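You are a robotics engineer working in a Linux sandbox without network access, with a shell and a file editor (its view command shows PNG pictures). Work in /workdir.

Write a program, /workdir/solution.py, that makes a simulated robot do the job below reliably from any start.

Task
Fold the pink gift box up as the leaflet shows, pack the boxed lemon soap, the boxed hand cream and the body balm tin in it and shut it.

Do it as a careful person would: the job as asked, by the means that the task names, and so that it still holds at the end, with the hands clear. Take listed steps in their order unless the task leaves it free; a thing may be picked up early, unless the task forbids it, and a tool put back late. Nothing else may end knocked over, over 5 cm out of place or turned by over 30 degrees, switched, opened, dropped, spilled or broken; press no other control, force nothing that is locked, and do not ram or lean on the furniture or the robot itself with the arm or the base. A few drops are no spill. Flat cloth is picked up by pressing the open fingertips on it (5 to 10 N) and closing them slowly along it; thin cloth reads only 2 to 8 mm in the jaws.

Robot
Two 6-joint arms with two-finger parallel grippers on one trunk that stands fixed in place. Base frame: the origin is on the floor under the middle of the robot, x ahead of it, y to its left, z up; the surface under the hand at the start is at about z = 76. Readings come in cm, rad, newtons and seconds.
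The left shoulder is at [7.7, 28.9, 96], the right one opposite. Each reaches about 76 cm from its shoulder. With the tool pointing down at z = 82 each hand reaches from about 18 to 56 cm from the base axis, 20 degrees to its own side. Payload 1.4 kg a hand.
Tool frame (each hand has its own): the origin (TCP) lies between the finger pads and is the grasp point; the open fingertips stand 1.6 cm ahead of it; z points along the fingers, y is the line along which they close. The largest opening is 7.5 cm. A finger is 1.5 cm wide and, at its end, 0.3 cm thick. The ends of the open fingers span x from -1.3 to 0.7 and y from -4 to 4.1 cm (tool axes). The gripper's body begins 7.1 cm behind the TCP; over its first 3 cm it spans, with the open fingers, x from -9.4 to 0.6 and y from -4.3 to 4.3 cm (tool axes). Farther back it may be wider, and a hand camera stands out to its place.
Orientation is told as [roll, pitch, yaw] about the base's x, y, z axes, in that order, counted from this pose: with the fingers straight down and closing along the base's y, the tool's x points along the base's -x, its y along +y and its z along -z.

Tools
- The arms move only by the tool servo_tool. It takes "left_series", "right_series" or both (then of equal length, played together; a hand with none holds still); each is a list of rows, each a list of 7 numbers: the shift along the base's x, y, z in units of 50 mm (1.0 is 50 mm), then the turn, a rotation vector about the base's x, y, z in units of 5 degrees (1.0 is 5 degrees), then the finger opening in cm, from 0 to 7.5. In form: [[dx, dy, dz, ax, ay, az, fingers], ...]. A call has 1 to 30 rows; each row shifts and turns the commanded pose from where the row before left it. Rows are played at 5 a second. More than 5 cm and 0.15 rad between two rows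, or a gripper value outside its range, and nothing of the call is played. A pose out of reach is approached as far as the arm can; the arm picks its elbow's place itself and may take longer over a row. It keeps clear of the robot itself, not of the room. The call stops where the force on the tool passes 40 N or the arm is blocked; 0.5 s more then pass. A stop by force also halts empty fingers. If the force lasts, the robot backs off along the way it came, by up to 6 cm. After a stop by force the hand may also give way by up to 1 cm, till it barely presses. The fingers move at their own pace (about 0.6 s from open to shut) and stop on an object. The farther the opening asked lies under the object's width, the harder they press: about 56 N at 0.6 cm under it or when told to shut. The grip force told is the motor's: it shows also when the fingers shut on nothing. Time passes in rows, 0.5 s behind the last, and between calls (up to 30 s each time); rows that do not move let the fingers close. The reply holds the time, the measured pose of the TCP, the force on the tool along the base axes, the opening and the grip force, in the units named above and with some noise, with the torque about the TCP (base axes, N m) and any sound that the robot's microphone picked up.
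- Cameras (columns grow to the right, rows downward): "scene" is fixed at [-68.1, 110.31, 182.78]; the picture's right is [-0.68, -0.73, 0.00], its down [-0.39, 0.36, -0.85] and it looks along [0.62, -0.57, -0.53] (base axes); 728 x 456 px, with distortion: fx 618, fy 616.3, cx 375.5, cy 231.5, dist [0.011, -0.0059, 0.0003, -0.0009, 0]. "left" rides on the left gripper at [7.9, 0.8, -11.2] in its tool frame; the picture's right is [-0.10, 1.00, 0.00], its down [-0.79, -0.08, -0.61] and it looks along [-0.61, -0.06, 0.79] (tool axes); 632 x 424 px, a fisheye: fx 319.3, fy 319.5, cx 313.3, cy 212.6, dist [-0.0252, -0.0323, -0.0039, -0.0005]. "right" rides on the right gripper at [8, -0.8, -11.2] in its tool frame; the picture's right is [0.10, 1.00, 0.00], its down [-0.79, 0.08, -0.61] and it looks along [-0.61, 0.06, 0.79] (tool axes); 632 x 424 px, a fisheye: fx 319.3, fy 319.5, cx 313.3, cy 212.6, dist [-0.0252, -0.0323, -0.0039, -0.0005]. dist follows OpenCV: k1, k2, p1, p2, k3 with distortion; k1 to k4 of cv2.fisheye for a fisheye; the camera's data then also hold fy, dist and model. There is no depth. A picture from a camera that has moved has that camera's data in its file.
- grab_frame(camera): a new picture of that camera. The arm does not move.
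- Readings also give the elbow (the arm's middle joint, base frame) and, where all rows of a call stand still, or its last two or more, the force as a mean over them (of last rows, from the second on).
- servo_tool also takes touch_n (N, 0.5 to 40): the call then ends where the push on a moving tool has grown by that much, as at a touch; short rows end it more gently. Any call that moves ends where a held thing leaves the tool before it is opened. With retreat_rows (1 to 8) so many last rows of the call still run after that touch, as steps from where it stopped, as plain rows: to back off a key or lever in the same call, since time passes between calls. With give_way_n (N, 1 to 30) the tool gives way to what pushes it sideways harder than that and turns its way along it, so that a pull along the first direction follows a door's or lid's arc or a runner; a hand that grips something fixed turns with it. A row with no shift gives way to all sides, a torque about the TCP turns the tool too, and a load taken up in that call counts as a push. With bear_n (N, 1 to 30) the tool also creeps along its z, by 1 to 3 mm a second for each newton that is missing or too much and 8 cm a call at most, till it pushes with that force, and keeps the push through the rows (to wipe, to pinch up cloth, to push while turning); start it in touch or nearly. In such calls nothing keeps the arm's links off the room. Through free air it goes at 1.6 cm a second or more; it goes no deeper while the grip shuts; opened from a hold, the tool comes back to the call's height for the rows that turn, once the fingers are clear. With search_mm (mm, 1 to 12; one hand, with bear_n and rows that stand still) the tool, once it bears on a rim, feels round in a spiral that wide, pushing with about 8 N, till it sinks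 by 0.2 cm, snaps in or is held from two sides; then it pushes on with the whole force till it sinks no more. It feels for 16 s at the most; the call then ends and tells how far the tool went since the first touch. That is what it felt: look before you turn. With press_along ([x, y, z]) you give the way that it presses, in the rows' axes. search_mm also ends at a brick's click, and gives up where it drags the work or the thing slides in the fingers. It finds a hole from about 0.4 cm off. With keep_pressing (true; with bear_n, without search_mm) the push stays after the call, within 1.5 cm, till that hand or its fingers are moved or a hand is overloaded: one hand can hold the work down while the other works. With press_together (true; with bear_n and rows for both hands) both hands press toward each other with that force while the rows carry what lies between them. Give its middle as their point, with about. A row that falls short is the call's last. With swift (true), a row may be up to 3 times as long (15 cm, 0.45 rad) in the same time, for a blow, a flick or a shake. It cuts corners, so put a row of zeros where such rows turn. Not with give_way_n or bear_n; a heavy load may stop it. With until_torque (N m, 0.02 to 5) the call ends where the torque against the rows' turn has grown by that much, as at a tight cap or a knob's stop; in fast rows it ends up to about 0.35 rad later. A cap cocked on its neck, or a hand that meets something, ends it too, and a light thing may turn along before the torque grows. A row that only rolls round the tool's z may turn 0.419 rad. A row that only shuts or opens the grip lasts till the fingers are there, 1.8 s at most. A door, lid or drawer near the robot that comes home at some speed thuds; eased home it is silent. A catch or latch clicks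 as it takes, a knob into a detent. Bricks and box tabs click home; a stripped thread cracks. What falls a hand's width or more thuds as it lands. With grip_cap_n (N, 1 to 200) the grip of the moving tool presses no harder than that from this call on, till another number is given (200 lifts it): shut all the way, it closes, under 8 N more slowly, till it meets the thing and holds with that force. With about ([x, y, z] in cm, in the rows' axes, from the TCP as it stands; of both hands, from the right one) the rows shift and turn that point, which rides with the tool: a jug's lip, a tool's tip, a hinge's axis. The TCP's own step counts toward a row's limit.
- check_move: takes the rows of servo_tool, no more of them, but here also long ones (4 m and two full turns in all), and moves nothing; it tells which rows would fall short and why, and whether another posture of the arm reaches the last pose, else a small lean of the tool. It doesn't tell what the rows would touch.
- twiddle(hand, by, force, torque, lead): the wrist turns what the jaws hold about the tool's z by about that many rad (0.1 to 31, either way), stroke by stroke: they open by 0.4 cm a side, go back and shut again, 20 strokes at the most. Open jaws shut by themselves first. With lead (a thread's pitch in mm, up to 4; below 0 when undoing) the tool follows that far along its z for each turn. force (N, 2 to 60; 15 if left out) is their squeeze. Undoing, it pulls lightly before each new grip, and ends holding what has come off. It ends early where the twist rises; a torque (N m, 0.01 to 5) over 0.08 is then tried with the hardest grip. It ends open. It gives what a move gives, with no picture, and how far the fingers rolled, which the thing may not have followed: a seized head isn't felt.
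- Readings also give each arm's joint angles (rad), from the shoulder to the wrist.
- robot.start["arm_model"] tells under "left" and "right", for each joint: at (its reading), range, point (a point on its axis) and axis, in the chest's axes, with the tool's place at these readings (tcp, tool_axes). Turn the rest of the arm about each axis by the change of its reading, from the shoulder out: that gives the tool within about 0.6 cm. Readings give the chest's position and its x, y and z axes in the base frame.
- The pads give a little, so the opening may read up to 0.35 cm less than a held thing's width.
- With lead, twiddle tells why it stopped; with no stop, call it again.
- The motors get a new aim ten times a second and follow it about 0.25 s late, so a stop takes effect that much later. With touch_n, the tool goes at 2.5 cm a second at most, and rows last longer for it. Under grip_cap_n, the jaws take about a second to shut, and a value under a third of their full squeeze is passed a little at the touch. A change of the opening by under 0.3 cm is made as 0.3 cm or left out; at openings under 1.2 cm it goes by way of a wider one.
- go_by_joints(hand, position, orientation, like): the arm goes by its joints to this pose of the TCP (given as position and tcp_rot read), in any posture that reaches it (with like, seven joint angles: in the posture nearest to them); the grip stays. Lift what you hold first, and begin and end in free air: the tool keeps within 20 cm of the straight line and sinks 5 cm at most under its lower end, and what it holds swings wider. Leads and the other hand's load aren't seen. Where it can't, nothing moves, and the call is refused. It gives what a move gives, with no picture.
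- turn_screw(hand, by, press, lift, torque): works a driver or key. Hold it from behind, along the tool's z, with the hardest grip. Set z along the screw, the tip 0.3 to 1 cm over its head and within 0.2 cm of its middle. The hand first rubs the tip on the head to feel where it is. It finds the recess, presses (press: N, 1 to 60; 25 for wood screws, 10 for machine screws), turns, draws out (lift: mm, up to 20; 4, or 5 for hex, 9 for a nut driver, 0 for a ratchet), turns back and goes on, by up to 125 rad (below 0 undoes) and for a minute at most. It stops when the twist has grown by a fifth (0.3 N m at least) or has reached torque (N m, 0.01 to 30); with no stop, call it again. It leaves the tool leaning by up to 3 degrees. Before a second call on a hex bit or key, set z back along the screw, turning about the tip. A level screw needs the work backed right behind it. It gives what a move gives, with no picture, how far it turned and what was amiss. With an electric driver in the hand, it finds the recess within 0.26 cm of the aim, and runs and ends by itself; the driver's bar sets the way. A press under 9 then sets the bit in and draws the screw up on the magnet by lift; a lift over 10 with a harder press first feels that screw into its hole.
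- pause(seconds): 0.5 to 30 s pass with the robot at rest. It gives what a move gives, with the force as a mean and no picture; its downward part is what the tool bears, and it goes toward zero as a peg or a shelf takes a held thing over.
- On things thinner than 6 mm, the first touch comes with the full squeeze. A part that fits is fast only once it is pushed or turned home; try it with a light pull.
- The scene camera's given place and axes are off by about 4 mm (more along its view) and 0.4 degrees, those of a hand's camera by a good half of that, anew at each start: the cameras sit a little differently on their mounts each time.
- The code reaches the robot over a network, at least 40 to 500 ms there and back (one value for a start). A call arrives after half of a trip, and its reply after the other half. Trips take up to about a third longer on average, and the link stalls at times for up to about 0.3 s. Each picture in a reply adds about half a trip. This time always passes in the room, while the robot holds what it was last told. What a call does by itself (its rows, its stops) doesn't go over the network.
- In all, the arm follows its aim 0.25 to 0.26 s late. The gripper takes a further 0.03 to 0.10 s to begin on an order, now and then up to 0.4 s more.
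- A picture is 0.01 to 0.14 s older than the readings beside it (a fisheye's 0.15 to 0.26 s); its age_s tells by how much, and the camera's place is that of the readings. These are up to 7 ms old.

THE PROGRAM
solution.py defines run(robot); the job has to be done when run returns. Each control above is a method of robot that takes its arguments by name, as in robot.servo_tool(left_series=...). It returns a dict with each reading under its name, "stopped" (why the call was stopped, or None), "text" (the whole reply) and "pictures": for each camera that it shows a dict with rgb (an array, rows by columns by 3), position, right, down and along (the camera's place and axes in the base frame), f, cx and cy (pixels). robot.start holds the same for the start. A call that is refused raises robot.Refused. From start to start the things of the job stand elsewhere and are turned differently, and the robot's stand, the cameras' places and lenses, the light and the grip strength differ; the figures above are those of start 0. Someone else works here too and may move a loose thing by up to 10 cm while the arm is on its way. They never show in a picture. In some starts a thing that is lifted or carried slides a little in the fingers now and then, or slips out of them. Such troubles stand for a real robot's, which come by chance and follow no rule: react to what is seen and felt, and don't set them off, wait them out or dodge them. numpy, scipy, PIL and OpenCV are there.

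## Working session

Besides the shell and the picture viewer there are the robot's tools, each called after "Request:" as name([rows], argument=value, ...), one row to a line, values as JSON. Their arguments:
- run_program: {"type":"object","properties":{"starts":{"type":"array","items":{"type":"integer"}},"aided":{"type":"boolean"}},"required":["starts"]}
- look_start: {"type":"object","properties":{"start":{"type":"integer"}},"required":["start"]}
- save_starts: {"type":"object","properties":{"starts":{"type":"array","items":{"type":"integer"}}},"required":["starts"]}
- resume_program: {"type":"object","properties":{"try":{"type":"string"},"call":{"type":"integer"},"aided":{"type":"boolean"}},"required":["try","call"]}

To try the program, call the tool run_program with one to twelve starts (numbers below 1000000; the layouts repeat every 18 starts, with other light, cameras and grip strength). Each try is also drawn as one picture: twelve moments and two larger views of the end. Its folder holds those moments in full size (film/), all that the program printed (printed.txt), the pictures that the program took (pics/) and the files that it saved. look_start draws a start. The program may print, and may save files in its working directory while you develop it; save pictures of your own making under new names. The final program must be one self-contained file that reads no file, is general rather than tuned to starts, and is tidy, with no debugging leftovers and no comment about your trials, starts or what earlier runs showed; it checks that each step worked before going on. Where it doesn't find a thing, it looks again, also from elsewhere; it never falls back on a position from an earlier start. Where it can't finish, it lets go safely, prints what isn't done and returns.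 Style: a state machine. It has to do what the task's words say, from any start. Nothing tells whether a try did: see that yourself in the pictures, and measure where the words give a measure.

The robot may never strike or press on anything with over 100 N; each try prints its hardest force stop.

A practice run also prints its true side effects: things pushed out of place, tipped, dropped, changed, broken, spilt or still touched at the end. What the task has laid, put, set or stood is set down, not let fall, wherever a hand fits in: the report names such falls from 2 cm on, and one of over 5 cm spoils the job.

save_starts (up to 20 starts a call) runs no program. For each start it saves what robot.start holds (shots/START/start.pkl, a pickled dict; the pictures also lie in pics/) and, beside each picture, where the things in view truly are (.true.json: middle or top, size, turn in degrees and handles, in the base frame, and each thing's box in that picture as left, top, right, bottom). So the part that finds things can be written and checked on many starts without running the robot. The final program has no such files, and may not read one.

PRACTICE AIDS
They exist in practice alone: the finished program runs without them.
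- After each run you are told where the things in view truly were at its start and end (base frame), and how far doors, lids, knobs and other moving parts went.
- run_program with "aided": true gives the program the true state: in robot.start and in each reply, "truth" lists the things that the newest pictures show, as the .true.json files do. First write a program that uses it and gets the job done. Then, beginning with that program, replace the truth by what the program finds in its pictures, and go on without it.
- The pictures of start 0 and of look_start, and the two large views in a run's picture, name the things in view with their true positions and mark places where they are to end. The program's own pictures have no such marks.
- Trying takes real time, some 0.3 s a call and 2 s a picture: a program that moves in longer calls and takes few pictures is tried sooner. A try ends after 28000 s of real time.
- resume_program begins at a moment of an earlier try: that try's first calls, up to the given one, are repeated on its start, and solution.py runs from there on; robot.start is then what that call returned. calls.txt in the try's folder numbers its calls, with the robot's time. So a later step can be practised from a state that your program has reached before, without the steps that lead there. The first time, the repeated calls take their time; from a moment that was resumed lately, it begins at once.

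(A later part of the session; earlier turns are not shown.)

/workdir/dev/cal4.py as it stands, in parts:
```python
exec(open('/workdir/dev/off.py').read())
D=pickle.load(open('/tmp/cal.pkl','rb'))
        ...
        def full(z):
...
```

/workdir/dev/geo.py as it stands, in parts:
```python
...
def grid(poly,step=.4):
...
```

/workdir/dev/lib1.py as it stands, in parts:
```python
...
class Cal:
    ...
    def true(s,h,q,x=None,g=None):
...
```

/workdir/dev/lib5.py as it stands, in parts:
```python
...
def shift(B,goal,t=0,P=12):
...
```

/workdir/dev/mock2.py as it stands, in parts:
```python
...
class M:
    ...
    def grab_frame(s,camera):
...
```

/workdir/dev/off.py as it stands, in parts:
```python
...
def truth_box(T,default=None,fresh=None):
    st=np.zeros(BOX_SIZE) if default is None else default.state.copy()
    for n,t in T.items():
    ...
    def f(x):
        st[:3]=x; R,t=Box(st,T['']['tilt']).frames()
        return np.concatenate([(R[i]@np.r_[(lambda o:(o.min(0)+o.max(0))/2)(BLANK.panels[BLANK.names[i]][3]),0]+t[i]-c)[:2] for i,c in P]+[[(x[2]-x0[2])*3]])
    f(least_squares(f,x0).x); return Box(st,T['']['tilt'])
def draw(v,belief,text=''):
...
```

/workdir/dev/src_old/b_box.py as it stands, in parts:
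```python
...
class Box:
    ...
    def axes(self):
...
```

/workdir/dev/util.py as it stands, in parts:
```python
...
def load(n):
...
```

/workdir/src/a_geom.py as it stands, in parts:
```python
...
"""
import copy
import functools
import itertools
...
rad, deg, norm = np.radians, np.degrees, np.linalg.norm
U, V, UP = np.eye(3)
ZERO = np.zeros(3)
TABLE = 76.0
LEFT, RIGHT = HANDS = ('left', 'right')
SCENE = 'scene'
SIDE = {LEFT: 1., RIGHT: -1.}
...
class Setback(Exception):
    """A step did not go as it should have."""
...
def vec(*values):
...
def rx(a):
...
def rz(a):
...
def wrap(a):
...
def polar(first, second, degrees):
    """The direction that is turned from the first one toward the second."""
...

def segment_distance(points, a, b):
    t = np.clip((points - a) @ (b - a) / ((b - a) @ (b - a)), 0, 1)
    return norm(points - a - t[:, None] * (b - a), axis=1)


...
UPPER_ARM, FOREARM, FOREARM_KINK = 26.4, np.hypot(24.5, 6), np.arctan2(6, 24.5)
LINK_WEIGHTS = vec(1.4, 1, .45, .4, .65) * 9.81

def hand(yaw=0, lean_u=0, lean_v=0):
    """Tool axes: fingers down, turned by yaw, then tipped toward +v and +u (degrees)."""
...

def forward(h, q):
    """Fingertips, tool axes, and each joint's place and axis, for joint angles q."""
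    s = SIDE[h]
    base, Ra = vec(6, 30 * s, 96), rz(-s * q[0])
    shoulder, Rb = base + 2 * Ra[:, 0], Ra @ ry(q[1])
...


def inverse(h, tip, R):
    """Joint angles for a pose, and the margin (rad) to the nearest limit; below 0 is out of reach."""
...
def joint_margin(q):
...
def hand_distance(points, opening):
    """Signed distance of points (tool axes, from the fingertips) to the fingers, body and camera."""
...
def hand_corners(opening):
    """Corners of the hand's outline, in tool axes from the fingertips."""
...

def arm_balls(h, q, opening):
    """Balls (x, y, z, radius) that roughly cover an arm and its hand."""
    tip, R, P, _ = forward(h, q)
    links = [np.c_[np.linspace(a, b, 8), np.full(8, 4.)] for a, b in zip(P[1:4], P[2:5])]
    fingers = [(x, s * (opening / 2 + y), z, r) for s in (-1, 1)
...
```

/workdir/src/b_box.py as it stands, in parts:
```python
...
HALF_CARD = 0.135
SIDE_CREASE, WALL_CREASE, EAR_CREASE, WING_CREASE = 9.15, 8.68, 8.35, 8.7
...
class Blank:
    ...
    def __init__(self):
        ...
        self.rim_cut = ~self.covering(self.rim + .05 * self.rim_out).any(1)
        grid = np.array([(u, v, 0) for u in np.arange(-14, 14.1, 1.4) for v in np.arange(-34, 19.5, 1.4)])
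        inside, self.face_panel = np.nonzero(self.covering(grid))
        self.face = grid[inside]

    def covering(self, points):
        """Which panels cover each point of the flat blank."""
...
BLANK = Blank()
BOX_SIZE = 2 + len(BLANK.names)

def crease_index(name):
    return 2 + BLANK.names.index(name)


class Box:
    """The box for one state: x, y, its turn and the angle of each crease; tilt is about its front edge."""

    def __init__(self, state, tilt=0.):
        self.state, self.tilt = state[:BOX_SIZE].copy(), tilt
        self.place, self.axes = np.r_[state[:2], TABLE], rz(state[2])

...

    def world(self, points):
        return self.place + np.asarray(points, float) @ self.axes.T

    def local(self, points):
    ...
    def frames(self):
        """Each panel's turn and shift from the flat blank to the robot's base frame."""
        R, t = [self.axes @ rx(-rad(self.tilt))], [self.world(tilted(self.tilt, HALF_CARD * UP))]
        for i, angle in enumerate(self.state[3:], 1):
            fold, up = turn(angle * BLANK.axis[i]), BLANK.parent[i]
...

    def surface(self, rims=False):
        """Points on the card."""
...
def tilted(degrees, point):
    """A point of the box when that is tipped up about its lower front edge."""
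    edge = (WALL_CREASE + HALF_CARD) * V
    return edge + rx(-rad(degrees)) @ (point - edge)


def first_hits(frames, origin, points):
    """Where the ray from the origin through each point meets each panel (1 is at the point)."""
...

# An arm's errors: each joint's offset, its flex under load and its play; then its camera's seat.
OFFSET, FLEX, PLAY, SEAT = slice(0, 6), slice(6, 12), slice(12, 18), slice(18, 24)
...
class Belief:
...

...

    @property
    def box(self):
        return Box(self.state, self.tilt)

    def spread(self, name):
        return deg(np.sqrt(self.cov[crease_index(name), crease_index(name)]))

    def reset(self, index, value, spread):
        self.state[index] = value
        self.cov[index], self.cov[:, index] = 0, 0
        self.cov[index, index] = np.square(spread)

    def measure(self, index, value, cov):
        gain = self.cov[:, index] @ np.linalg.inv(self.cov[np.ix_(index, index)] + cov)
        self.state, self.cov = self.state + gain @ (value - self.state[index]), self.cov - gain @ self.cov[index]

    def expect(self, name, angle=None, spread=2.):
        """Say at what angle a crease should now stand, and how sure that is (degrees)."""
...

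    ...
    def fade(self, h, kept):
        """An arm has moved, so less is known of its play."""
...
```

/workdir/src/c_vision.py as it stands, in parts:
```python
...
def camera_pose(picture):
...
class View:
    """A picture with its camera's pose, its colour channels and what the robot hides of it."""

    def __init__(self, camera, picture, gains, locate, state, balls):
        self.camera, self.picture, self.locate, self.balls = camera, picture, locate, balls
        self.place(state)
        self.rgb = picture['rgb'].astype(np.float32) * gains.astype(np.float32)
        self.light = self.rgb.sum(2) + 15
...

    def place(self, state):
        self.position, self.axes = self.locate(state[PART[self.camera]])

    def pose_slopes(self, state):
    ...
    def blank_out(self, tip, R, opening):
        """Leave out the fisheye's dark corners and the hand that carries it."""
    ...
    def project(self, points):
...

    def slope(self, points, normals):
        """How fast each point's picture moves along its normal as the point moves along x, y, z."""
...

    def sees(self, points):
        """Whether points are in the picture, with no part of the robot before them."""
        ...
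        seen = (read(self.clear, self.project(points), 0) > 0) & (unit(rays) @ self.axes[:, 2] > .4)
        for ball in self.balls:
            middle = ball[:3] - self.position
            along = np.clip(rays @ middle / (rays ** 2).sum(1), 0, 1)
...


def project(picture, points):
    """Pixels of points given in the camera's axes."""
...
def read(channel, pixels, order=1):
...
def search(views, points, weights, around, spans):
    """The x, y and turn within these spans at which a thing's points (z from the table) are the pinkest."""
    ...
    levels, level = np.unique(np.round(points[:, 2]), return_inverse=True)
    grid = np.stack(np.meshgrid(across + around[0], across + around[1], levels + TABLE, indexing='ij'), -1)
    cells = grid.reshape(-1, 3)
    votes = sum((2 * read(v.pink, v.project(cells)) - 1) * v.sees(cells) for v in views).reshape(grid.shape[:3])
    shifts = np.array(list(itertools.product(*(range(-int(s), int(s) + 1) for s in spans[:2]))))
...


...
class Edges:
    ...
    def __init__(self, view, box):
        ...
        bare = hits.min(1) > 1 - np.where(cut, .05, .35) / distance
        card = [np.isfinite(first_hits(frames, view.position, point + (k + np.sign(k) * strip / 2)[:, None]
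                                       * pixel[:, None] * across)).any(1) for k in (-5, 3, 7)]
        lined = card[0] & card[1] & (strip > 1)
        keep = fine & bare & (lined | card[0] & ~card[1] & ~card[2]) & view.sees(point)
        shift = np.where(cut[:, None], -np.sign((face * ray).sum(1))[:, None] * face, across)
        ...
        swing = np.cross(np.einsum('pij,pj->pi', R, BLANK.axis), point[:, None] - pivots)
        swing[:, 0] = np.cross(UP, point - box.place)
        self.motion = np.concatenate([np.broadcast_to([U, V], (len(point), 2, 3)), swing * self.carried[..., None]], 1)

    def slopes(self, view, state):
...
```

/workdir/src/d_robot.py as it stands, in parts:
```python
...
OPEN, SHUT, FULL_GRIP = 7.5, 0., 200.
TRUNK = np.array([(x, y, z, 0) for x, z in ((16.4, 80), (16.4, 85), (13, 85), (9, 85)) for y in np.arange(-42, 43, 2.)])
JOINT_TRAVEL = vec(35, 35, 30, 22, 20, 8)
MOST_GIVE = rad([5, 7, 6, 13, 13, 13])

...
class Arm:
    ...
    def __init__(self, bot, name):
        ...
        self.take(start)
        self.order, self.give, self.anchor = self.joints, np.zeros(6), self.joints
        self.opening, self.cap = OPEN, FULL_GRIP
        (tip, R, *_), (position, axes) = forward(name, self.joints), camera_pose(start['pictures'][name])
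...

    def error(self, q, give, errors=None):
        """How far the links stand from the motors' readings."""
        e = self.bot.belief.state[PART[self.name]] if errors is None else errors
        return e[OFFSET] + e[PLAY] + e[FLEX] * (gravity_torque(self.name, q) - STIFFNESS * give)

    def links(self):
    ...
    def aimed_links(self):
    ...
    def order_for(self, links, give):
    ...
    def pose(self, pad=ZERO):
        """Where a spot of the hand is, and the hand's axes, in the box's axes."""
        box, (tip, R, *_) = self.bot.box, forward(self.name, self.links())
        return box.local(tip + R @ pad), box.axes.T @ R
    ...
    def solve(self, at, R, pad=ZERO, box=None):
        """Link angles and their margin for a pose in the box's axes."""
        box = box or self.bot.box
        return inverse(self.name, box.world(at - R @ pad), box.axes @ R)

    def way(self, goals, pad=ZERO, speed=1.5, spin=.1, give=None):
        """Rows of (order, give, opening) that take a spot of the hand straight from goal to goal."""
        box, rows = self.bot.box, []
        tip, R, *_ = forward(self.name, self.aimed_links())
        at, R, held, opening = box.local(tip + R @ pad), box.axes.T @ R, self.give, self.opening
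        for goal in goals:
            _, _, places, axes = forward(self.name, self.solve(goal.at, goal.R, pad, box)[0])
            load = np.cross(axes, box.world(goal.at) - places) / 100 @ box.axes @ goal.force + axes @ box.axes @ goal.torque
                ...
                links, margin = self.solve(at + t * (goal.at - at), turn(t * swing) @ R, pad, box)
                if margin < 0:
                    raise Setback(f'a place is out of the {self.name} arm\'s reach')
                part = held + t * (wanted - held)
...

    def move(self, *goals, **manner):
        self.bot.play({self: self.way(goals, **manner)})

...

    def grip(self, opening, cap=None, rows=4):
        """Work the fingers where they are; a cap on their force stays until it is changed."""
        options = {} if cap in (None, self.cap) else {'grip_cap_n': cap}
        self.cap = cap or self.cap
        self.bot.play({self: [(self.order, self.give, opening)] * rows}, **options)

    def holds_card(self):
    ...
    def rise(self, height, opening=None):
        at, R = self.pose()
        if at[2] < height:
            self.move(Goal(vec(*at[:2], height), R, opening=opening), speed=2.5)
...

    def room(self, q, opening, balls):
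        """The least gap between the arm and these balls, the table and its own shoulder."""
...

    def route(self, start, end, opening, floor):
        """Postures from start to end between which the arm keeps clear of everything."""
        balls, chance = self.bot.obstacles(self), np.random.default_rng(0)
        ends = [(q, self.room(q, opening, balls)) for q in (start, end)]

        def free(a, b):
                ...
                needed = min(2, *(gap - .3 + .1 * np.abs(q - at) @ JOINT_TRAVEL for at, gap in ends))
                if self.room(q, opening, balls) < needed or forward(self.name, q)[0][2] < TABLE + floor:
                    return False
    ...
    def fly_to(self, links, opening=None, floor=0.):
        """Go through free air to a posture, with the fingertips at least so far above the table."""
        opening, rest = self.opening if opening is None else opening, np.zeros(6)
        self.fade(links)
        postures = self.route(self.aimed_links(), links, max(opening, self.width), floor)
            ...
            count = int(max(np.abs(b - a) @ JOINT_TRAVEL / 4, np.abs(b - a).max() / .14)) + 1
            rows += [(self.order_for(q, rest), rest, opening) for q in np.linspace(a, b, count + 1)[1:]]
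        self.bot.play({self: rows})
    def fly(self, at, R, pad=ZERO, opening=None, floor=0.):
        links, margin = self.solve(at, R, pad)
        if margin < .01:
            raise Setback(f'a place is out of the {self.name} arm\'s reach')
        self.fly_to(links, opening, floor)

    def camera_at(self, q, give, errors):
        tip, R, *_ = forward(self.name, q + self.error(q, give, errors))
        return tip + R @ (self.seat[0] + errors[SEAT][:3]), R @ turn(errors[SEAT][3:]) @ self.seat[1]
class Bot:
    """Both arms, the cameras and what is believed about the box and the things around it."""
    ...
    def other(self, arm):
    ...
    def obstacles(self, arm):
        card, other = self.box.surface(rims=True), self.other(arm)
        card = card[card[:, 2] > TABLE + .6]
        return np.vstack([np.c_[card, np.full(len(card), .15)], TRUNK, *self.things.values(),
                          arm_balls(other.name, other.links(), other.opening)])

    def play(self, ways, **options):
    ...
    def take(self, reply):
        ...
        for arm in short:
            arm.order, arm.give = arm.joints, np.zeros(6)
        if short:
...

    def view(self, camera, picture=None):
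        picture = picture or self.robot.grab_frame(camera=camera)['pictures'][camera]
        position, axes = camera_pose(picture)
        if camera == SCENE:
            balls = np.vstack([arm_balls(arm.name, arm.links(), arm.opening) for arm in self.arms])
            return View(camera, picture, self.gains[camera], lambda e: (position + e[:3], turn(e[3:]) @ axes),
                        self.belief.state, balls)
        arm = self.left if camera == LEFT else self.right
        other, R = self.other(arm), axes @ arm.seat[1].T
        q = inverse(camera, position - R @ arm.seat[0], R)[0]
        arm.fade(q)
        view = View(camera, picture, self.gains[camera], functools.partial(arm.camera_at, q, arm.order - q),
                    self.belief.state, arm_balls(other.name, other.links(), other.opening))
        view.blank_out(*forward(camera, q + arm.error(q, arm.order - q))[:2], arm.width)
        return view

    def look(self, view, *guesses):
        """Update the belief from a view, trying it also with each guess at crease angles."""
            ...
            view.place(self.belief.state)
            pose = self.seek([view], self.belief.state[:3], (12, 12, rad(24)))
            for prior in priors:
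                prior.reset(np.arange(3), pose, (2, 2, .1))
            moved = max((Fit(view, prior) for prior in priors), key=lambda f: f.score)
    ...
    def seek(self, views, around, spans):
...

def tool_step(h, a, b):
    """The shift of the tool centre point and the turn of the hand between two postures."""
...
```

View /tmp/a.png

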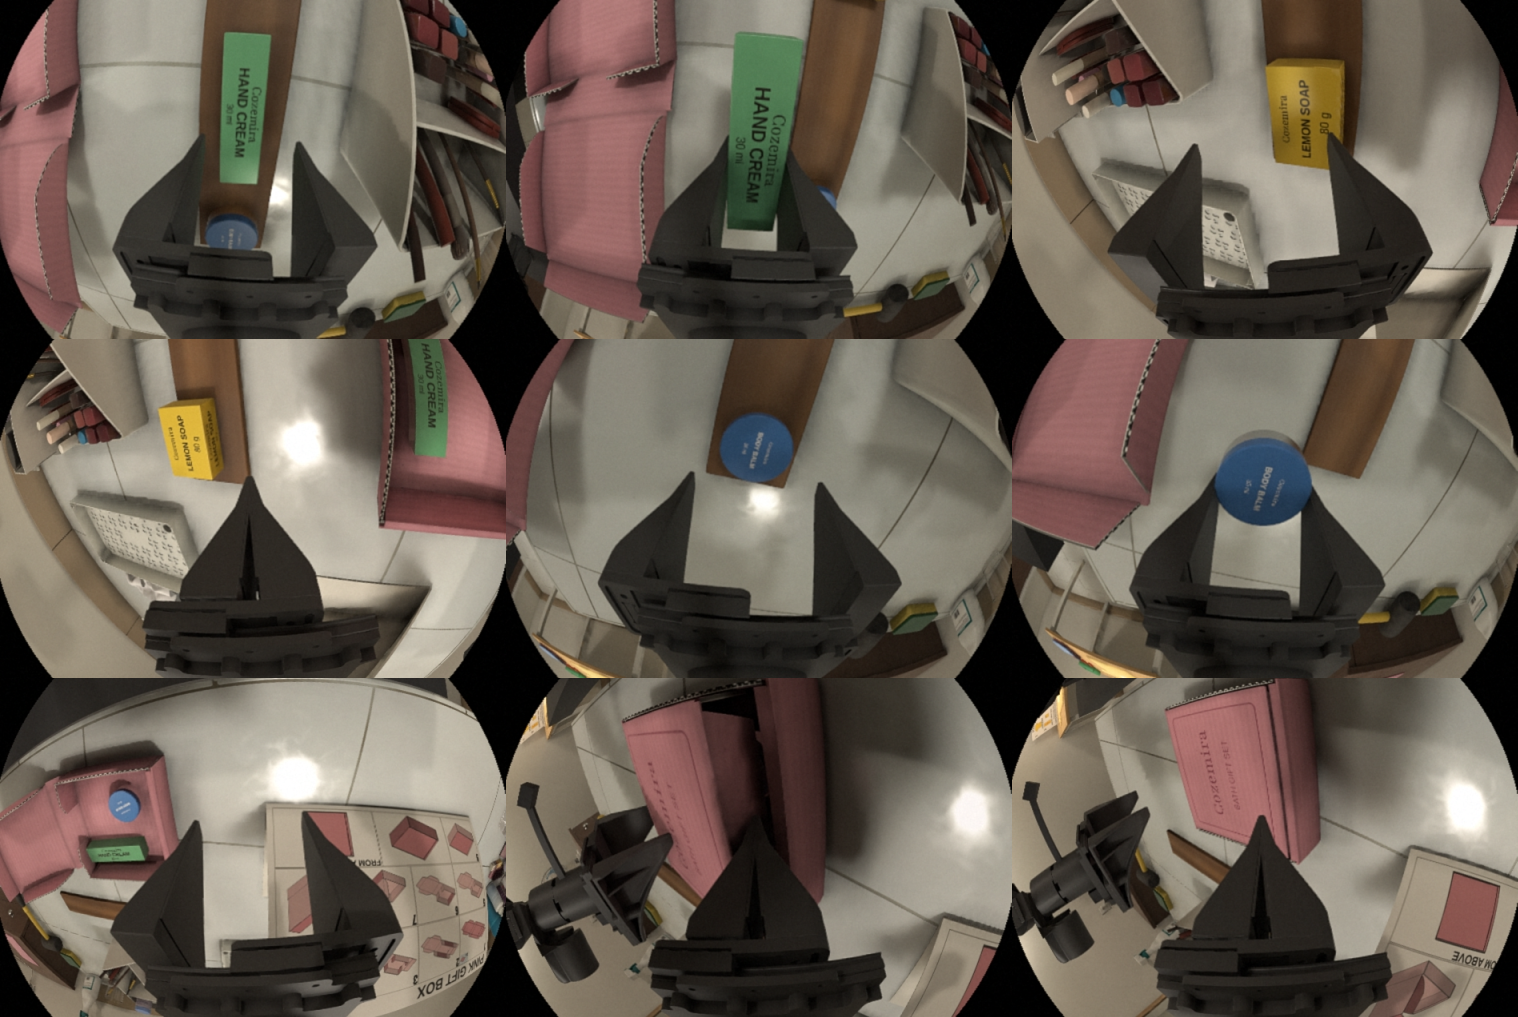

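```bash
cd /workdir; cp -r src dev/src_v1; python3 - <<'E'
import re
def sub(f,*pairs):
    s=open(f).read()
    for a,b in pairs:
        assert s.count(a)==1,(f,a,s.count(a)); s=s.replace(a,b)
    open(f,'w').write(s)
sub('src/a_geom.py',
("import copy\n","import collections\nimport copy\nimport enum\n"),
("def forward(h, q):","def forward(h, q, shift=ZERO):"),
("base, Ra = vec(6, 30 * s, 96), rz","base, Ra = vec(6, 30 * s, 96) + shift, rz"),
("def arm_balls(h, q, opening):\n    \"\"\"Balls (x, y, z, radius) that roughly cover an arm and its hand.\"\"\"\n    tip, R, P, _ = forward(h, q)\n",
 "def arm_balls(frame, opening):\n    \"\"\"Balls (x, y, z, radius) that roughly cover an arm and its hand.\"\"\"\n    tip, R, P, _ = frame\n"),
("def segment_distance(","def balls(points, radius):\n    return np.c_[points, np.full(len(points), radius)]\n\n\ndef grid(*axes):\n    return np.array(list(itertools.product(*axes)), float)\n\n\ndef segment_distance("),
("links = [np.c_[np.linspace(a, b, 8), np.full(8, 4.)] for","links = [balls(np.linspace(a, b, 8), 4.) for"),
)
sub('src/b_box.py',
("        grid = np.array([(u, v, 0) for u in np.arange(-14, 14.1, 1.4) for v in np.arange(-34, 19.5, 1.4)])\n        inside, self.face_panel = np.nonzero(self.covering(grid))\n        self.face = grid[inside]",
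 "        spots = grid(np.arange(-14, 14.1, 1.4), np.arange(-34, 19.5, 1.4), [0])\n        inside, self.face_panel = np.nonzero(self.covering(spots))\n        self.face = spots[inside]"),
("BOX_SIZE = 2 + len(BLANK.names)","BOX_SIZE = 3 + len(BLANK.names)\nFRONT_EDGE = (WALL_CREASE + HALF_CARD) * V"),
("return 2 + BLANK.names.index(name)","return 3 + BLANK.names.index(name)"),
('''    """The box for one state: x, y, its turn and the angle of each crease; tilt is about its front edge."""

    def __init__(self, state, tilt=0.):
        self.state, self.tilt = state[:BOX_SIZE].copy(), tilt
''','''    """The box for one state: x, y, its turn, the tilt of its base and the angle of each crease."""

    def __init__(self, state):
        self.state = state[:BOX_SIZE].copy()
'''),
("R, t = [self.axes @ rx(-rad(self.tilt))], [self.world(tilted(self.tilt, HALF_CARD * UP))]\n        for i, angle in enumerate(self.state[3:], 1):",
 "R, t = [self.axes @ rx(-rad(self['base']))], [self.world(tilted(self['base'], HALF_CARD * UP))]\n        for i, angle in enumerate(self.state[4:], 1):"),
("    edge = (WALL_CREASE + HALF_CARD) * V\n    return edge + rx(-rad(degrees)) @ (point - edge)","    return FRONT_EDGE + rx(-rad(degrees)) @ (point - FRONT_EDGE)"),
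("    def world(self, points):","    def moved(self, pose):\n        return Box(np.r_[pose, self.state[3:]])\n\n    def world(self, points):"),
)
s=open('src/b_box.py').read(); i=s.index("# An arm's errors"); j=s.index("    def spread(self")
s=s[:i]+'''# An arm's errors: each joint's offset, its flex under load and its play, the camera's seat, the arm's shift.
OFFSET, FLEX, PLAY, SEAT, SHIFT = slice(0, 6), slice(6, 12), slice(12, 18), slice(18, 24), slice(24, 27)
ARM_MEAN = np.r_[np.zeros(6), rad([0, .05, .06, .5, .5, .5]), np.zeros(15)]
ARM_SPREAD = np.r_[rad([.5, .5, .5, 2.5, 2.2, 2.7]), rad([.02, .04, .07, .3, .3, .2]), rad([.2, .12, .12, .2, .2, .2]),
                   .22, .2, .25, rad([.22, .22, .22]), .3, .3, .3]
PART = {LEFT: BOX_SIZE + np.arange(27), RIGHT: BOX_SIZE + 27 + np.arange(27)}
POSE = np.arange(3)


class Belief:
    """One Gaussian over the box's state and the errors of both arms."""

    def __init__(self):
        self.state = np.r_[np.zeros(BOX_SIZE), ARM_MEAN, ARM_MEAN]
        root = np.diag(np.r_[3, 3, .1, np.full(BOX_SIZE - 3, .002), ARM_SPREAD, ARM_SPREAD])
        for part in PART.values():  # the wrist's offsets turn the hand but hardly move its fingertips
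            root[part[0]] += .38 * root[part[4]]
            root[part[SHIFT][0]] += 24 * root[part[3]]
        self.cov = root @ root.T

    @property
    def box(self):
        return Box(self.state)

'''+s[j:]
open('src/b_box.py','w').write(s)
sub('src/c_vision.py',
('''    def __init__(self, camera, picture, gains, locate, state, balls):
        self.camera, self.picture, self.locate, self.balls = camera, picture, locate, balls
        self.place(state)
''','''    def __init__(self, camera, picture, gains, hiding, locate=None):
        self.camera, self.picture, self.hiding, self.locate = camera, picture, hiding, locate
        self.position, self.axes = camera_pose(picture)
'''),
('''        self.position, self.axes = self.locate(state[PART[self.camera]])
''','''        if self.locate:
            self.position, self.axes = self.locate(state[PART[self.camera]])
'''),
('''        for ball in self.balls:
''','''        near, far = (np.sort((PLATE - self.position)[:, None] / (rays + 1e-9), axis=0)[k] for k in (0, 1))
        seen &= np.maximum(near.max(1), 0) > np.minimum(far.min(1), 1)
        for ball in self.hiding:
'''),
("    def slope(self, points, normals):",'''    def floor_point(self, pixel, height):
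        """The point at this height that shows at a pixel."""
        x, y = (pixel - [self.picture['cx'], self.picture['cy']]) / self.picture['f']
        ray = self.axes @ vec(x, y, np.hypot(x, y) / np.tan(np.hypot(x, y) + 1e-9) if self.locate else 1)
        return self.position + ray * (height - self.position[2]) / min(ray[2], -.05)

    def slope(self, points, normals):'''),
("    grid = np.stack(np.meshgrid(across + around[0], across + around[1], levels + TABLE, indexing='ij'), -1)\n    cells = grid.reshape(-1, 3)\n    votes = sum((2 * read(v.pink, v.project(cells)) - 1) * v.sees(cells) for v in views).reshape(grid.shape[:3])",
 "    space = np.stack(np.meshgrid(across + around[0], across + around[1], levels + TABLE, indexing='ij'), -1)\n    cells = space.reshape(-1, 3)\n    votes = sum((2 * read(v.pink, v.project(cells)) - 1) * v.sees(cells) for v in views).reshape(space.shape[:3])"),
('''        card = [np.isfinite(first_hits(frames, view.position, point + (k + np.sign(k) * strip / 2)[:, None]
                                       * pixel[:, None] * across)).any(1) for k in (-5, 3, 7)]
        lined = card[0] & card[1] & (strip > 1)
''','''        depth = [first_hits(frames, view.position, point + ((k + np.sign(k) * strip / 2) * pixel)[:, None] * across).min(1)
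                 for k in (-5, 3, 7)]
        card = np.isfinite(depth)
        lined = card[0] & card[1] & (strip > 1) & (depth[1] > 1 + .8 / distance)
'''),
('''        swing[:, 0] = np.cross(UP, point - box.place)
        self.motion = np.concatenate([np.broadcast_to([U, V], (len(point), 2, 3)), swing * self.carried[..., None]], 1)
''','''        swing[:, 0] = np.cross(-box.axes[:, 0], point - box.world(FRONT_EDGE))
        self.motion = np.concatenate([np.broadcast_to([U, V], (len(point), 2, 3)), np.cross(UP, point - box.place)[:, None],
                                      swing * self.carried[..., None]], 1)
'''),
)
sub('src/a_geom.py',("LINK_WEIGHTS = ","PLATE = np.array([(-10, -42, 80), (16.4, 42, 85)])\nLINK_WEIGHTS = "))
E
cat > src/c_world.py <<'E'


# ---------------------------------------------------------------- the leaflet and the goods

DRAWINGS = ((-14.8, 5.5, 3.2), (-2.3, 5.2, 3.6), (12.8, 4.6, 3.4), (-14.8, 14.5, 2), (-4.7, 14.3, 2), (6, 14, 2.2),
            (15.8, 14, 2.3), (-14.8, 23.2, 1.8), (-5, 23.2, 1.8), (5.3, 23.2, 1.8), (15.3, 23.6, 2))


def on_easel(spots):
    """Points of the leaflet (across, up its slope) from the middle of its easel."""
    return np.c_[.48 * spots[:, 1] - 9.65, -spots[:, 0], .88 * spots[:, 1]]


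def find_leaflet(views):
    """Balls that cover the leaflet and the foot of its easel, found by its pink drawings; None if it is not seen."""
    spots = grid(np.arange(-20, 20.1, 1), np.arange(1, 28, 1.14))
    outside = np.min([norm(spots - (a, b), axis=1) - r for a, b, r in DRAWINGS], axis=0)
    weights = (outside < 0) / (outside < 0).sum() - (outside > 2) / (outside > 2).sum()
    pose, score = search(views, on_easel(spots), weights, vec(42, 42, rad(20)), (16, 16, rad(36)))
    if score < .1:
        return None
    points = np.vstack([on_easel(grid(np.linspace(-21, 21, 22), np.linspace(0, 30, 16))),
                        grid(np.linspace(-9.6, 9.6, 11), [-21], [0])])
    return balls(points @ rz(pose[2]).T + vec(*pose[:2], TABLE), .8)


class Good(NamedTuple):
    """A thing to pack: its size, the hues of its coloured part, and where that part begins."""
    name: str
    size: tuple
    hues: tuple
    coloured_from: float = 0.

    @property
    def round(self):
        return self.size[0] == self.size[1]

    def outline(self, pose, lowest=0.):
        """Points along its upper and lower rim for a pose (x, y, z of its foot, turn)."""
        rim = np.array([polar(U, V, a) for a in range(0, 360, 15)]) if self.round else grid((-1, 0, 1), (-1, 0, 1), [0])
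        points = np.vstack([rim * self.size / 2 + z * UP for z in (lowest, self.size[2])])
        return points @ rz(pose[3]).T + pose[:3]

    def balls(self, pose):
        across = (np.linspace(-s / 2 + 1, s / 2 - 1, int(s / 1.2)) for s in self.size[:2])
        points = grid(*across, [self.size[2] - 1])
        points = points[norm(points[:, :2], axis=1) < (1.8 if self.round else 9)]
        return balls(points @ rz(pose[3]).T + pose[:3], 1.1)


CREAM = Good('hand cream', (11.5, 3, 2.6), (95, 165))
SOAP = Good('lemon soap', (7.5, 4.8, 2.6), (38, 62))
TIN = Good('body balm tin', (5.2, 5.2, 2.4), (195, 230), 1.4)
GOODS = (CREAM, TIN, SOAP)
COMPASS = np.array([polar(U, V, a)[:2] for a in range(0, 360, 10)])


class Patch(NamedTuple):
    """A patch of colour in a view: how far it reaches in each direction in which its end is seen."""
    view: View
    middle: np.ndarray
    directions: np.ndarray
    reach: np.ndarray


def patches(view, good):
    hue, saturation, value = np.moveaxis(cv2.cvtColor(cv2.GaussianBlur(view.rgb, (0, 0), .7), cv2.COLOR_RGB2HSV), 2, 0)
    mask = (hue > good.hues[0]) & (hue < good.hues[1]) & (saturation > (.55 if good is SOAP else .3)) & (value > 30)
    mask = cv2.morphologyEx(mask.astype(np.uint8), cv2.MORPH_OPEN, np.ones((2, 2), np.uint8), anchor=(0, 0))
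    count, labels = cv2.connectedComponents(cv2.morphologyEx(mask, cv2.MORPH_CLOSE, np.ones((7, 7), np.uint8)))
    found = []
    for label in range(1, count):
        pixels = np.argwhere(labels == label)[:, ::-1]
        if len(pixels) >= 50:
            along = pixels @ COMPASS.T
            seen = read(view.clear, pixels[along.argmax(0)] + 2 * COMPASS, 0) > 0
            found.append(Patch(view, pixels.mean(0), COMPASS[seen], along.max(0)[seen] + .5))
    return [patch for patch in found if len(patch.reach) >= 16]


def fit_good(good, seen, start, height):
    """The pose at which a good fills these patches, and its misfit (cm); height is (z of its foot, spread)."""
    def misfit(pose):
        points = good.outline(pose, good.coloured_from)
        return np.concatenate([((p.view.project(points) @ p.directions.T).max(0) - p.reach)
                               * norm(start - p.view.position) / p.view.picture['f'] for p in seen])

    fits = [least_squares(lambda pose: np.r_[misfit(pose) / .3, (pose[2] - height[0]) / height[1]],
                          vec(*start[:2], height[0], rad(a)), loss='soft_l1', max_nfev=15)
            for a in ((0,) if good.round else (0, 60, 120))]
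    pose = min(fits, key=lambda fit: fit.cost).x
    return pose, np.sqrt(np.mean(misfit(pose) ** 2))


def find_good(good, views, around, radius, height=(TABLE + .7, .4)):
    """The pose of a good that lies within a radius of some place, or None if the views do not show it."""
    def spot(patch):
        return patch.view.floor_point(patch.middle, height[0] + .8 * good.size[2])

    seen = [patch for view in views for patch in patches(view, good) if norm(spot(patch)[:2] - around[:2]) < radius]
    fits = [(*fit_good(good, [patch], spot(patch), height), patch) for patch in seen]
    fits = [(pose, misfit, patch) for pose, misfit, patch in fits if misfit < .35 and abs(pose[2] - height[0]) < 1.5 + 2 * height[1]]
    if not fits:
        return None
    best = min(fits, key=lambda fit: fit[1] + .01 * norm(fit[0][:2] - around[:2]) + .005 * norm(fit[0][:3] - fit[2].view.position))[0]
    same = [patch for pose, _, patch in fits if norm(pose[:2] - best[:2]) < 3 and patch.view.locate]
    return fit_good(good, same, best[:3], height)[0] if len(same) > 1 else best
E
python3 - <<'E'
def sub(f,*pairs):
    s=open(f).read()
    for a,b in pairs:
        assert s.count(a)==1,(f,a,s.count(a)); s=s.replace(a,b)
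    open(f,'w').write(s)
s=open('/workdir/src/d_robot.py').read()
i=s.index("    def room(self"); j=s.index("    def route(self")
s=s[:i]+'''    def gap(self, q, opening, things):
        """The least gap between the arm and these balls."""
        (tip, R, P, _), middles, radii = self.frame(q), things[:, :3], things[:, 3]
        near = norm(middles - tip, axis=1) < 32
        return min((hand_distance((middles[near] - tip) @ R, opening) - radii[near]).min(initial=9),
                   (segment_distance(middles, P[2], P[3]) - radii).min() - 3.5,
                   (segment_distance(middles, P[3], P[4]) - radii).min() - 4)

    def room(self, q, opening, things):
        """The least gap between the arm and these balls, the table and its own shoulder."""
        tip, R, P, _ = self.frame(q)
        corners = hand_corners(opening) @ R.T + tip
        return min(self.gap(q, opening, things), corners[:, 2].min() - TABLE,
                   segment_distance(corners, P[0] - 12 * UP, P[1]).min() - 6,
                   segment_distance(corners, P[1], P[2]).min() - 4)

'''+s[j:]
i=s.index("    def view(self, camera"); j=s.index("    def look(self")
s=s[:i]+'''    def view(self, camera, picture=None):
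        picture = picture or self.robot.grab_frame(camera=camera)['pictures'][camera]
        hiding = np.vstack([arm.balls() for arm in self.arms if arm.name != camera])
        if camera == SCENE:
            return View(camera, picture, self.gains[camera], hiding)
        arm, (position, axes) = self.left if camera == LEFT else self.right, camera_pose(picture)
        R = axes @ arm.seat[1].T
        q = inverse(camera, position - R @ arm.seat[0], R)[0]
        arm.fade(q)
        view = View(camera, picture, self.gains[camera], hiding, functools.partial(arm.camera_at, q, arm.order - q))
        view.place(self.belief.state)
        view.blank_out(*arm.frame(q + arm.error(q, arm.order - q))[:2], arm.width)
        return view

'''+s[j:]
s=s.replace('''def tool_step(''','''class StandIn(Arm):
    """An arm in a rehearsal: it goes straight from goal to goal."""

    def __init__(self, bot, arm):
        self.__dict__.update(arm.__dict__, bot=bot, least_margin=.06 + .06 * bot.slack, hold=None)

    def way(self, goals, pad=ZERO, opening=None, **_):
        return super().way(goals, pad, speed=99, spin=9, opening=opening)

    def follow(self, *goals, pad=ZERO, **_):
        self.move(*goals, pad=pad)

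    def fly_to(self, links, opening=None, floor=0.):
        self.bot.play({self: [(self.order_for(links, NO_GIVE), NO_GIVE, self.opening if opening is None else opening)]})

    def glance(self, *guesses):
        pass

    def park(self):
        pass


class Rehearsal(Bot):
    """Goes through moves in thought, with the box at some pose, and raises Setback where room is short."""

    def __init__(self, bot, pose, slack):
        self.belief, self.slack, self.heard = copy.deepcopy(bot.belief), slack, ''
        self.belief.state[POSE] = pose
        self.left, self.right = self.arms = [StandIn(self, arm) for arm in bot.arms]
        self.things, self.fixed = bot.things, np.vstack([TRUNK, *bot.things.values()])

    def play(self, ways, **options):
        for arm, way in ways.items():
            for arm.order, arm.give, arm.opening in way:
                arm.joints, arm.width = arm.order - arm.give, max(arm.opening, .2)
                if joint_margin(arm.order) < arm.least_margin - .04 or arm.gap(arm.links(), arm.opening, self.fixed) < self.slack:
                    raise Setback(f'the {arm.name} arm has no room')

    def wait(self, seconds):
        pass


def tool_step(''')
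open('/workdir/src/d_robot.py','w').write(s)
sub('/workdir/src/d_robot.py',
("TRUNK = np.array([(x, y, z, 0) for x, z in ((16.4, 80), (16.4, 85), (13, 85), (9, 85)) for y in np.arange(-42, 43, 2.)])",
 "TRUNK = np.array([(x, y, z, .8) for x, z in ((16.4, 80), (16.4, 82.5), (16.4, 85), (13, 85), (9, 85))\n                  for y in range(-42, 43, 2)])"),
("MOST_GIVE = rad([5, 7, 6, 13, 13, 13])","NO_GIVE, MOST_GIVE = np.zeros(6), rad([5, 7, 6, 13, 13, 13])\nPARKING = (((24, 21, 96), 0, 0, 0), ((32, 38, 97), 0, 0, 0), ((36, 46, 97), -40, 20, -10), ((22, 30, 99), 0, 0, 0))"),
("self.order, self.give, self.anchor = self.joints, np.zeros(6), self.joints\n        self.opening, self.cap = OPEN, FULL_GRIP",
 "self.order, self.give, self.anchor = self.joints, NO_GIVE, self.joints\n        self.opening, self.cap, self.hold, self.least_margin = OPEN, FULL_GRIP, None, 0."),
('''    def error(self, q, give, errors=None):
        """How far the links stand from the motors' readings."""
        e = self.bot.belief.state[PART[self.name]] if errors is None else errors
''','''    @property
    def errors(self):
        return self.bot.belief.state[PART[self.name]]

    def frame(self, links):
        return forward(self.name, links, self.errors[SHIFT])

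    def reach(self, tip, R):
        return inverse(self.name, tip - self.errors[SHIFT], R)

    def balls(self):
        return arm_balls(self.frame(self.links()), self.opening)

    def error(self, q, give, errors=None):
        """How far the links stand from the motors' readings."""
        e = self.errors if errors is None else errors
'''),
("box, (tip, R, *_) = self.bot.box, forward(self.name, self.links())","box, (tip, R, *_) = self.bot.box, self.frame(self.links())"),
("return inverse(self.name, box.world(at - R @ pad), box.axes @ R)","return self.reach(box.world(at - R @ pad), box.axes @ R)"),
("def way(self, goals, pad=ZERO, speed=1.5, spin=.1, give=None):","def way(self, goals, pad=ZERO, speed=1.5, spin=.1, give=None, opening=None):"),
("        tip, R, *_ = forward(self.name, self.aimed_links())\n        at, R, held, opening = box.local(tip + R @ pad), box.axes.T @ R, self.give, self.opening\n",
 "        tip, R, *_ = self.frame(self.aimed_links())\n        at, R, held = box.local(tip + R @ pad), box.axes.T @ R, self.give\n        opening = self.opening if opening is None else opening\n"),
("_, _, places, axes = forward(self.name, self.solve(goal.at, goal.R, pad, box)[0])","_, _, places, axes = self.frame(self.solve(goal.at, goal.R, pad, box)[0])"),
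("                if margin < 0:\n","                if margin < self.least_margin:\n"),
("    def move(self, *goals, **manner):\n        self.bot.play({self: self.way(goals, **manner)})",
 "    def move(self, *goals, cap=None, **manner):\n        self.bot.play({self: self.way(goals, **manner)}, **self.limit(cap))"),
('''    def grip(self, opening, cap=None, rows=4):
        """Work the fingers where they are; a cap on their force stays until it is changed."""
        options = {} if cap in (None, self.cap) else {'grip_cap_n': cap}
        self.cap = cap or self.cap
        self.bot.play({self: [(self.order, self.give, opening)] * rows}, **options)
''','''    def limit(self, cap):
        """Options that cap the fingers' force; a cap stays until it is changed."""
        options, self.cap = {} if cap in (None, self.cap) else {'grip_cap_n': cap}, cap or self.cap
        return options

    def grip(self, opening, cap=FULL_GRIP, rows=4):
        self.bot.play({self: [(self.order, self.give, opening)] * rows}, **self.limit(cap))
'''),
("        at, R = self.pose()\n        if at[2] < height:","        (at, R), self.hold = self.pose(), None\n        if at[2] < height:"),
("balls, chance = self.bot.obstacles(self), np.random.default_rng(0)\n        ends = [(q, self.room(q, opening, balls)) for q in (start, end)]",
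 "things, chance = self.bot.obstacles(self), np.random.default_rng(0)\n        ends = [(q, self.room(q, opening, things)) for q in (start, end)]"),
("if self.room(q, opening, balls) < needed or forward(self.name, q)[0][2] < TABLE + floor:","if self.room(q, opening, things) < needed or self.frame(q)[0][2] < TABLE + floor:"),
("opening, rest = self.opening if opening is None else opening, np.zeros(6)\n","opening, self.hold = self.opening if opening is None else opening, None\n"),
("rows += [(self.order_for(q, rest), rest, opening)","rows += [(self.order_for(q, NO_GIVE), NO_GIVE, opening)"),
("        if margin < .01:\n            raise Setback(f'a place is out of the {self.name} arm\\'s reach')\n        self.fly_to(links, opening, floor)\n",
 '''        if margin < self.least_margin + .01:
            raise Setback(f'a place is out of the {self.name} arm\\'s reach')
        self.fly_to(links, opening, floor)

    def park(self):
        """Go out of the way of the box and of the other arm."""
        s, things = SIDE[self.name], self.bot.obstacles(self)
        places = [self.reach(vec(x, s * y, z), hand(s * yaw, lean_u, s * lean_v))[0]
                  for (x, y, z), yaw, lean_u, lean_v in PARKING[self.name == RIGHT:]]
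        best = max(places, key=lambda q: min(self.room(q, OPEN, things), 3.5))
        if np.abs(best - self.links()).max() > .15:
            self.rise(9.5 if self.hold else 2)
            self.fly_to(best)

    def glance(self, *guesses):
        return self.bot.look(self.bot.view(self.name), *guesses)
'''),
("tip, R, *_ = forward(self.name, q + self.error(q, give, errors))","tip, R, *_ = forward(self.name, q + self.error(q, give, errors), errors[SHIFT])"),
('''        card, other = self.box.surface(rims=True), self.other(arm)
        card = card[card[:, 2] > TABLE + .6]
        return np.vstack([np.c_[card, np.full(len(card), .15)], TRUNK, *self.things.values(),
                          arm_balls(other.name, other.links(), other.opening)])
''','''        card = self.box.surface(rims=True)
        return np.vstack([balls(card[card[:, 2] > TABLE + .6], .15), TRUNK, *self.things.values(), self.other(arm).balls()])
'''),
("arm.order, arm.give = arm.joints, np.zeros(6)","arm.order, arm.give = arm.joints, NO_GIVE"),
("prior.reset(np.arange(3), pose, (2, 2, .1))","prior.reset(POSE, pose, (2, 2, .1))"),
("self.seek([view], self.belief.state[:3],","self.seek([view], self.belief.state[POSE],"),
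)
sub('/workdir/dev/off.py',("st[:3]=x; R,t=Box(st,T['']['tilt']).frames()","st[:3]=x; st[3]=rad(T['']['tilt']); R,t=Box(st).frames()"),("return Box(st,T['']['tilt'])","return Box(st)"))
E
cat > /tmp/t.py <<'E'
exec(open('/workdir/dev/off.py').read())
import time
class Rb:
    def __init__(s,n): s.start=pickle.load(open(f'/workdir/shots/{n}/start.pkl','rb'))
def truth(n):
    T={}
    for g in glob.glob(f'/workdir/shots/{n}/pics/*.true.json'):
        j=json.load(open(g))
        for t in (j if isinstance(j,list) else j.get('things',j)): T[t['name']]=t
    return T
ims=[]
for n in range(18):
    bot=Bot(Rb(n)); P=bot.robot.start['pictures']; views=[bot.view(c,P[c]) for c in (SCENE,LEFT,RIGHT)]; T=truth(n); t0=time.time()
    bot.belief.state[:3]=bot.seek(views,vec(35,0,0),(14,22,rad(45)))
    fs=[bot.look(v) for v in views[1:]]; [v.place(bot.belief.state) for v in views]; b=T['pink gift box']; o=[]
    for g in GOODS:
        t=[v for k,v in T.items() if g.name in k][0]; p=find_good(g,views,vec(58,-3),32)
        o.append(None if p is None else np.r_[p[:2]-t['centre'][:2],p[2]-77,0 if g.round else (deg(p[3])-t['yaw']+90)%180-90].round(1))
    print(n,[f.sound for f in fs],((bot.belief.state[:3]-np.r_[b['centre'][:2],wrap(rad(b['yaw']-180))])*[1,1,57.3]).round(1),*o,'%.1f'%(time.time()-t0))
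E
python3 /tmp/t.py
```

```text
0 [np.True_, np.True_] [ 0.2  0.  -0. ] None [ 1.4 -0.8 -0.4  0. ] [ 0.7  0.  -0.3 -0.3] 1.2
1 [np.True_, np.True_] [-0.4 -0.1  0.7] [ 0.3 -0.5 -0.4  4.2] [ 0.1  0.  -0.4  0. ] [-0.3  0.1 -0.5 -0.9] 1.2
2 [np.True_, np.True_] [-0.5 -0.   0.2] [ 0.9 -0.8 -0.4 10.6] [-0.4 -0.  -0.1  0. ] [ 0.8 -0.7 -0.4  2.1] 1.2
3 [np.True_, np.True_] [-0.1  0.   0.4] [ 0.2 -0.6 -0.5 -1.9] [ 0.3  0.1 -0.3  0. ] [ 0.   0.1 -0.4  0.5] 1.3
4 [np.True_, np.True_] [ 0.  -0.  -0.6] None [ 0.5 -0.1 -0.3  0. ] [ 0.6 -0.3 -1.  -1.4] 1.2
5 [np.True_, np.True_] [0.1 0.2 0.5] None [ 0.5 -0.1 -0.5  0. ] [ 0.8 -1.4 -0.4  0.2] 1.2
6 [np.True_, np.True_] [ 0.2 -0.   0.2] [ 1.5  0.1 -0.6 -0.3] [ 0.5 -0.3 -0.3  0. ] [-1.2 -0.6 -0.9  4.4] 1.2
7 [np.True_, np.True_] [-0.   0.2  1.2] [  4.   -2.6   0.1 -82.2] [ 0.1  0.2 -0.   0. ] [ 0.1  0.1 -0.6 -0.4] 1.3
8 [np.True_, np.True_] [0.  0.2 0.3] None [ 0.5  0.1 -0.4  0. ] None 1.1
9 [np.True_, np.True_] [-0.3  0.2 -2.5] [  1.3  -0.4  -0.4 -14.6] [ 0.5 -1.2 -0.3  0. ] [-0.9 -0.9 -0.3 -2.4] 1.2
10 [np.True_, np.True_] [ 0.1  0.4 -0.2] None [ 2.7  1.3 -0.3  0. ] [ 0.6  0.1 -0.3 -2. ] 1.1
11 [np.True_, np.True_] [-0.1  0.1 -1. ] [ 0.7 -1.2 -0.4  3.7] [ 0.1 -0.4 -0.4  0. ] [ 0.3 -0.5 -0.2 -0.6] 1.2
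12 [np.True_, np.True_] [ 0.1  0.1 -0.3] None [ 0.1 -0.2 -0.3  0. ] [-0.  -0.3 -0.4 -1.6] 1.2
13 [np.True_, np.True_] [ 0.4 -0.1 -0.5] None [ 0.2 -0.4 -0.1  0. ] [ 1.2 -0.6 -1.1  0.7] 1.2
14 [np.True_, np.True_] [ 0.   0.1 -0.9] None [ 0.4 -0.1 -0.3  0. ] [ 0.7 -0.4 -0.3 -2.3] 1.3
15 [np.True_, np.True_] [0.4 0.4 0.2] None [ 0.7 -0.4 -0.5  0. ] [ 1.2 -0.2 -1.   0.2] 1.2
16 [np.True_, np.True_] [-0.1  0.1  0.3] None [-0.2 -0.3  0.   0. ] [ 0.6 -0.  -0.5  3.6] 1.3
17 [np.True_, np.True_] [ 0.  -0.  -1.1] [ 1.8 -0.3 -0.9  0.1] [ 0.2 -0.7 -0.3  0. ] [-0.8 -1.8 -0.5 -0.9] 1.2
```

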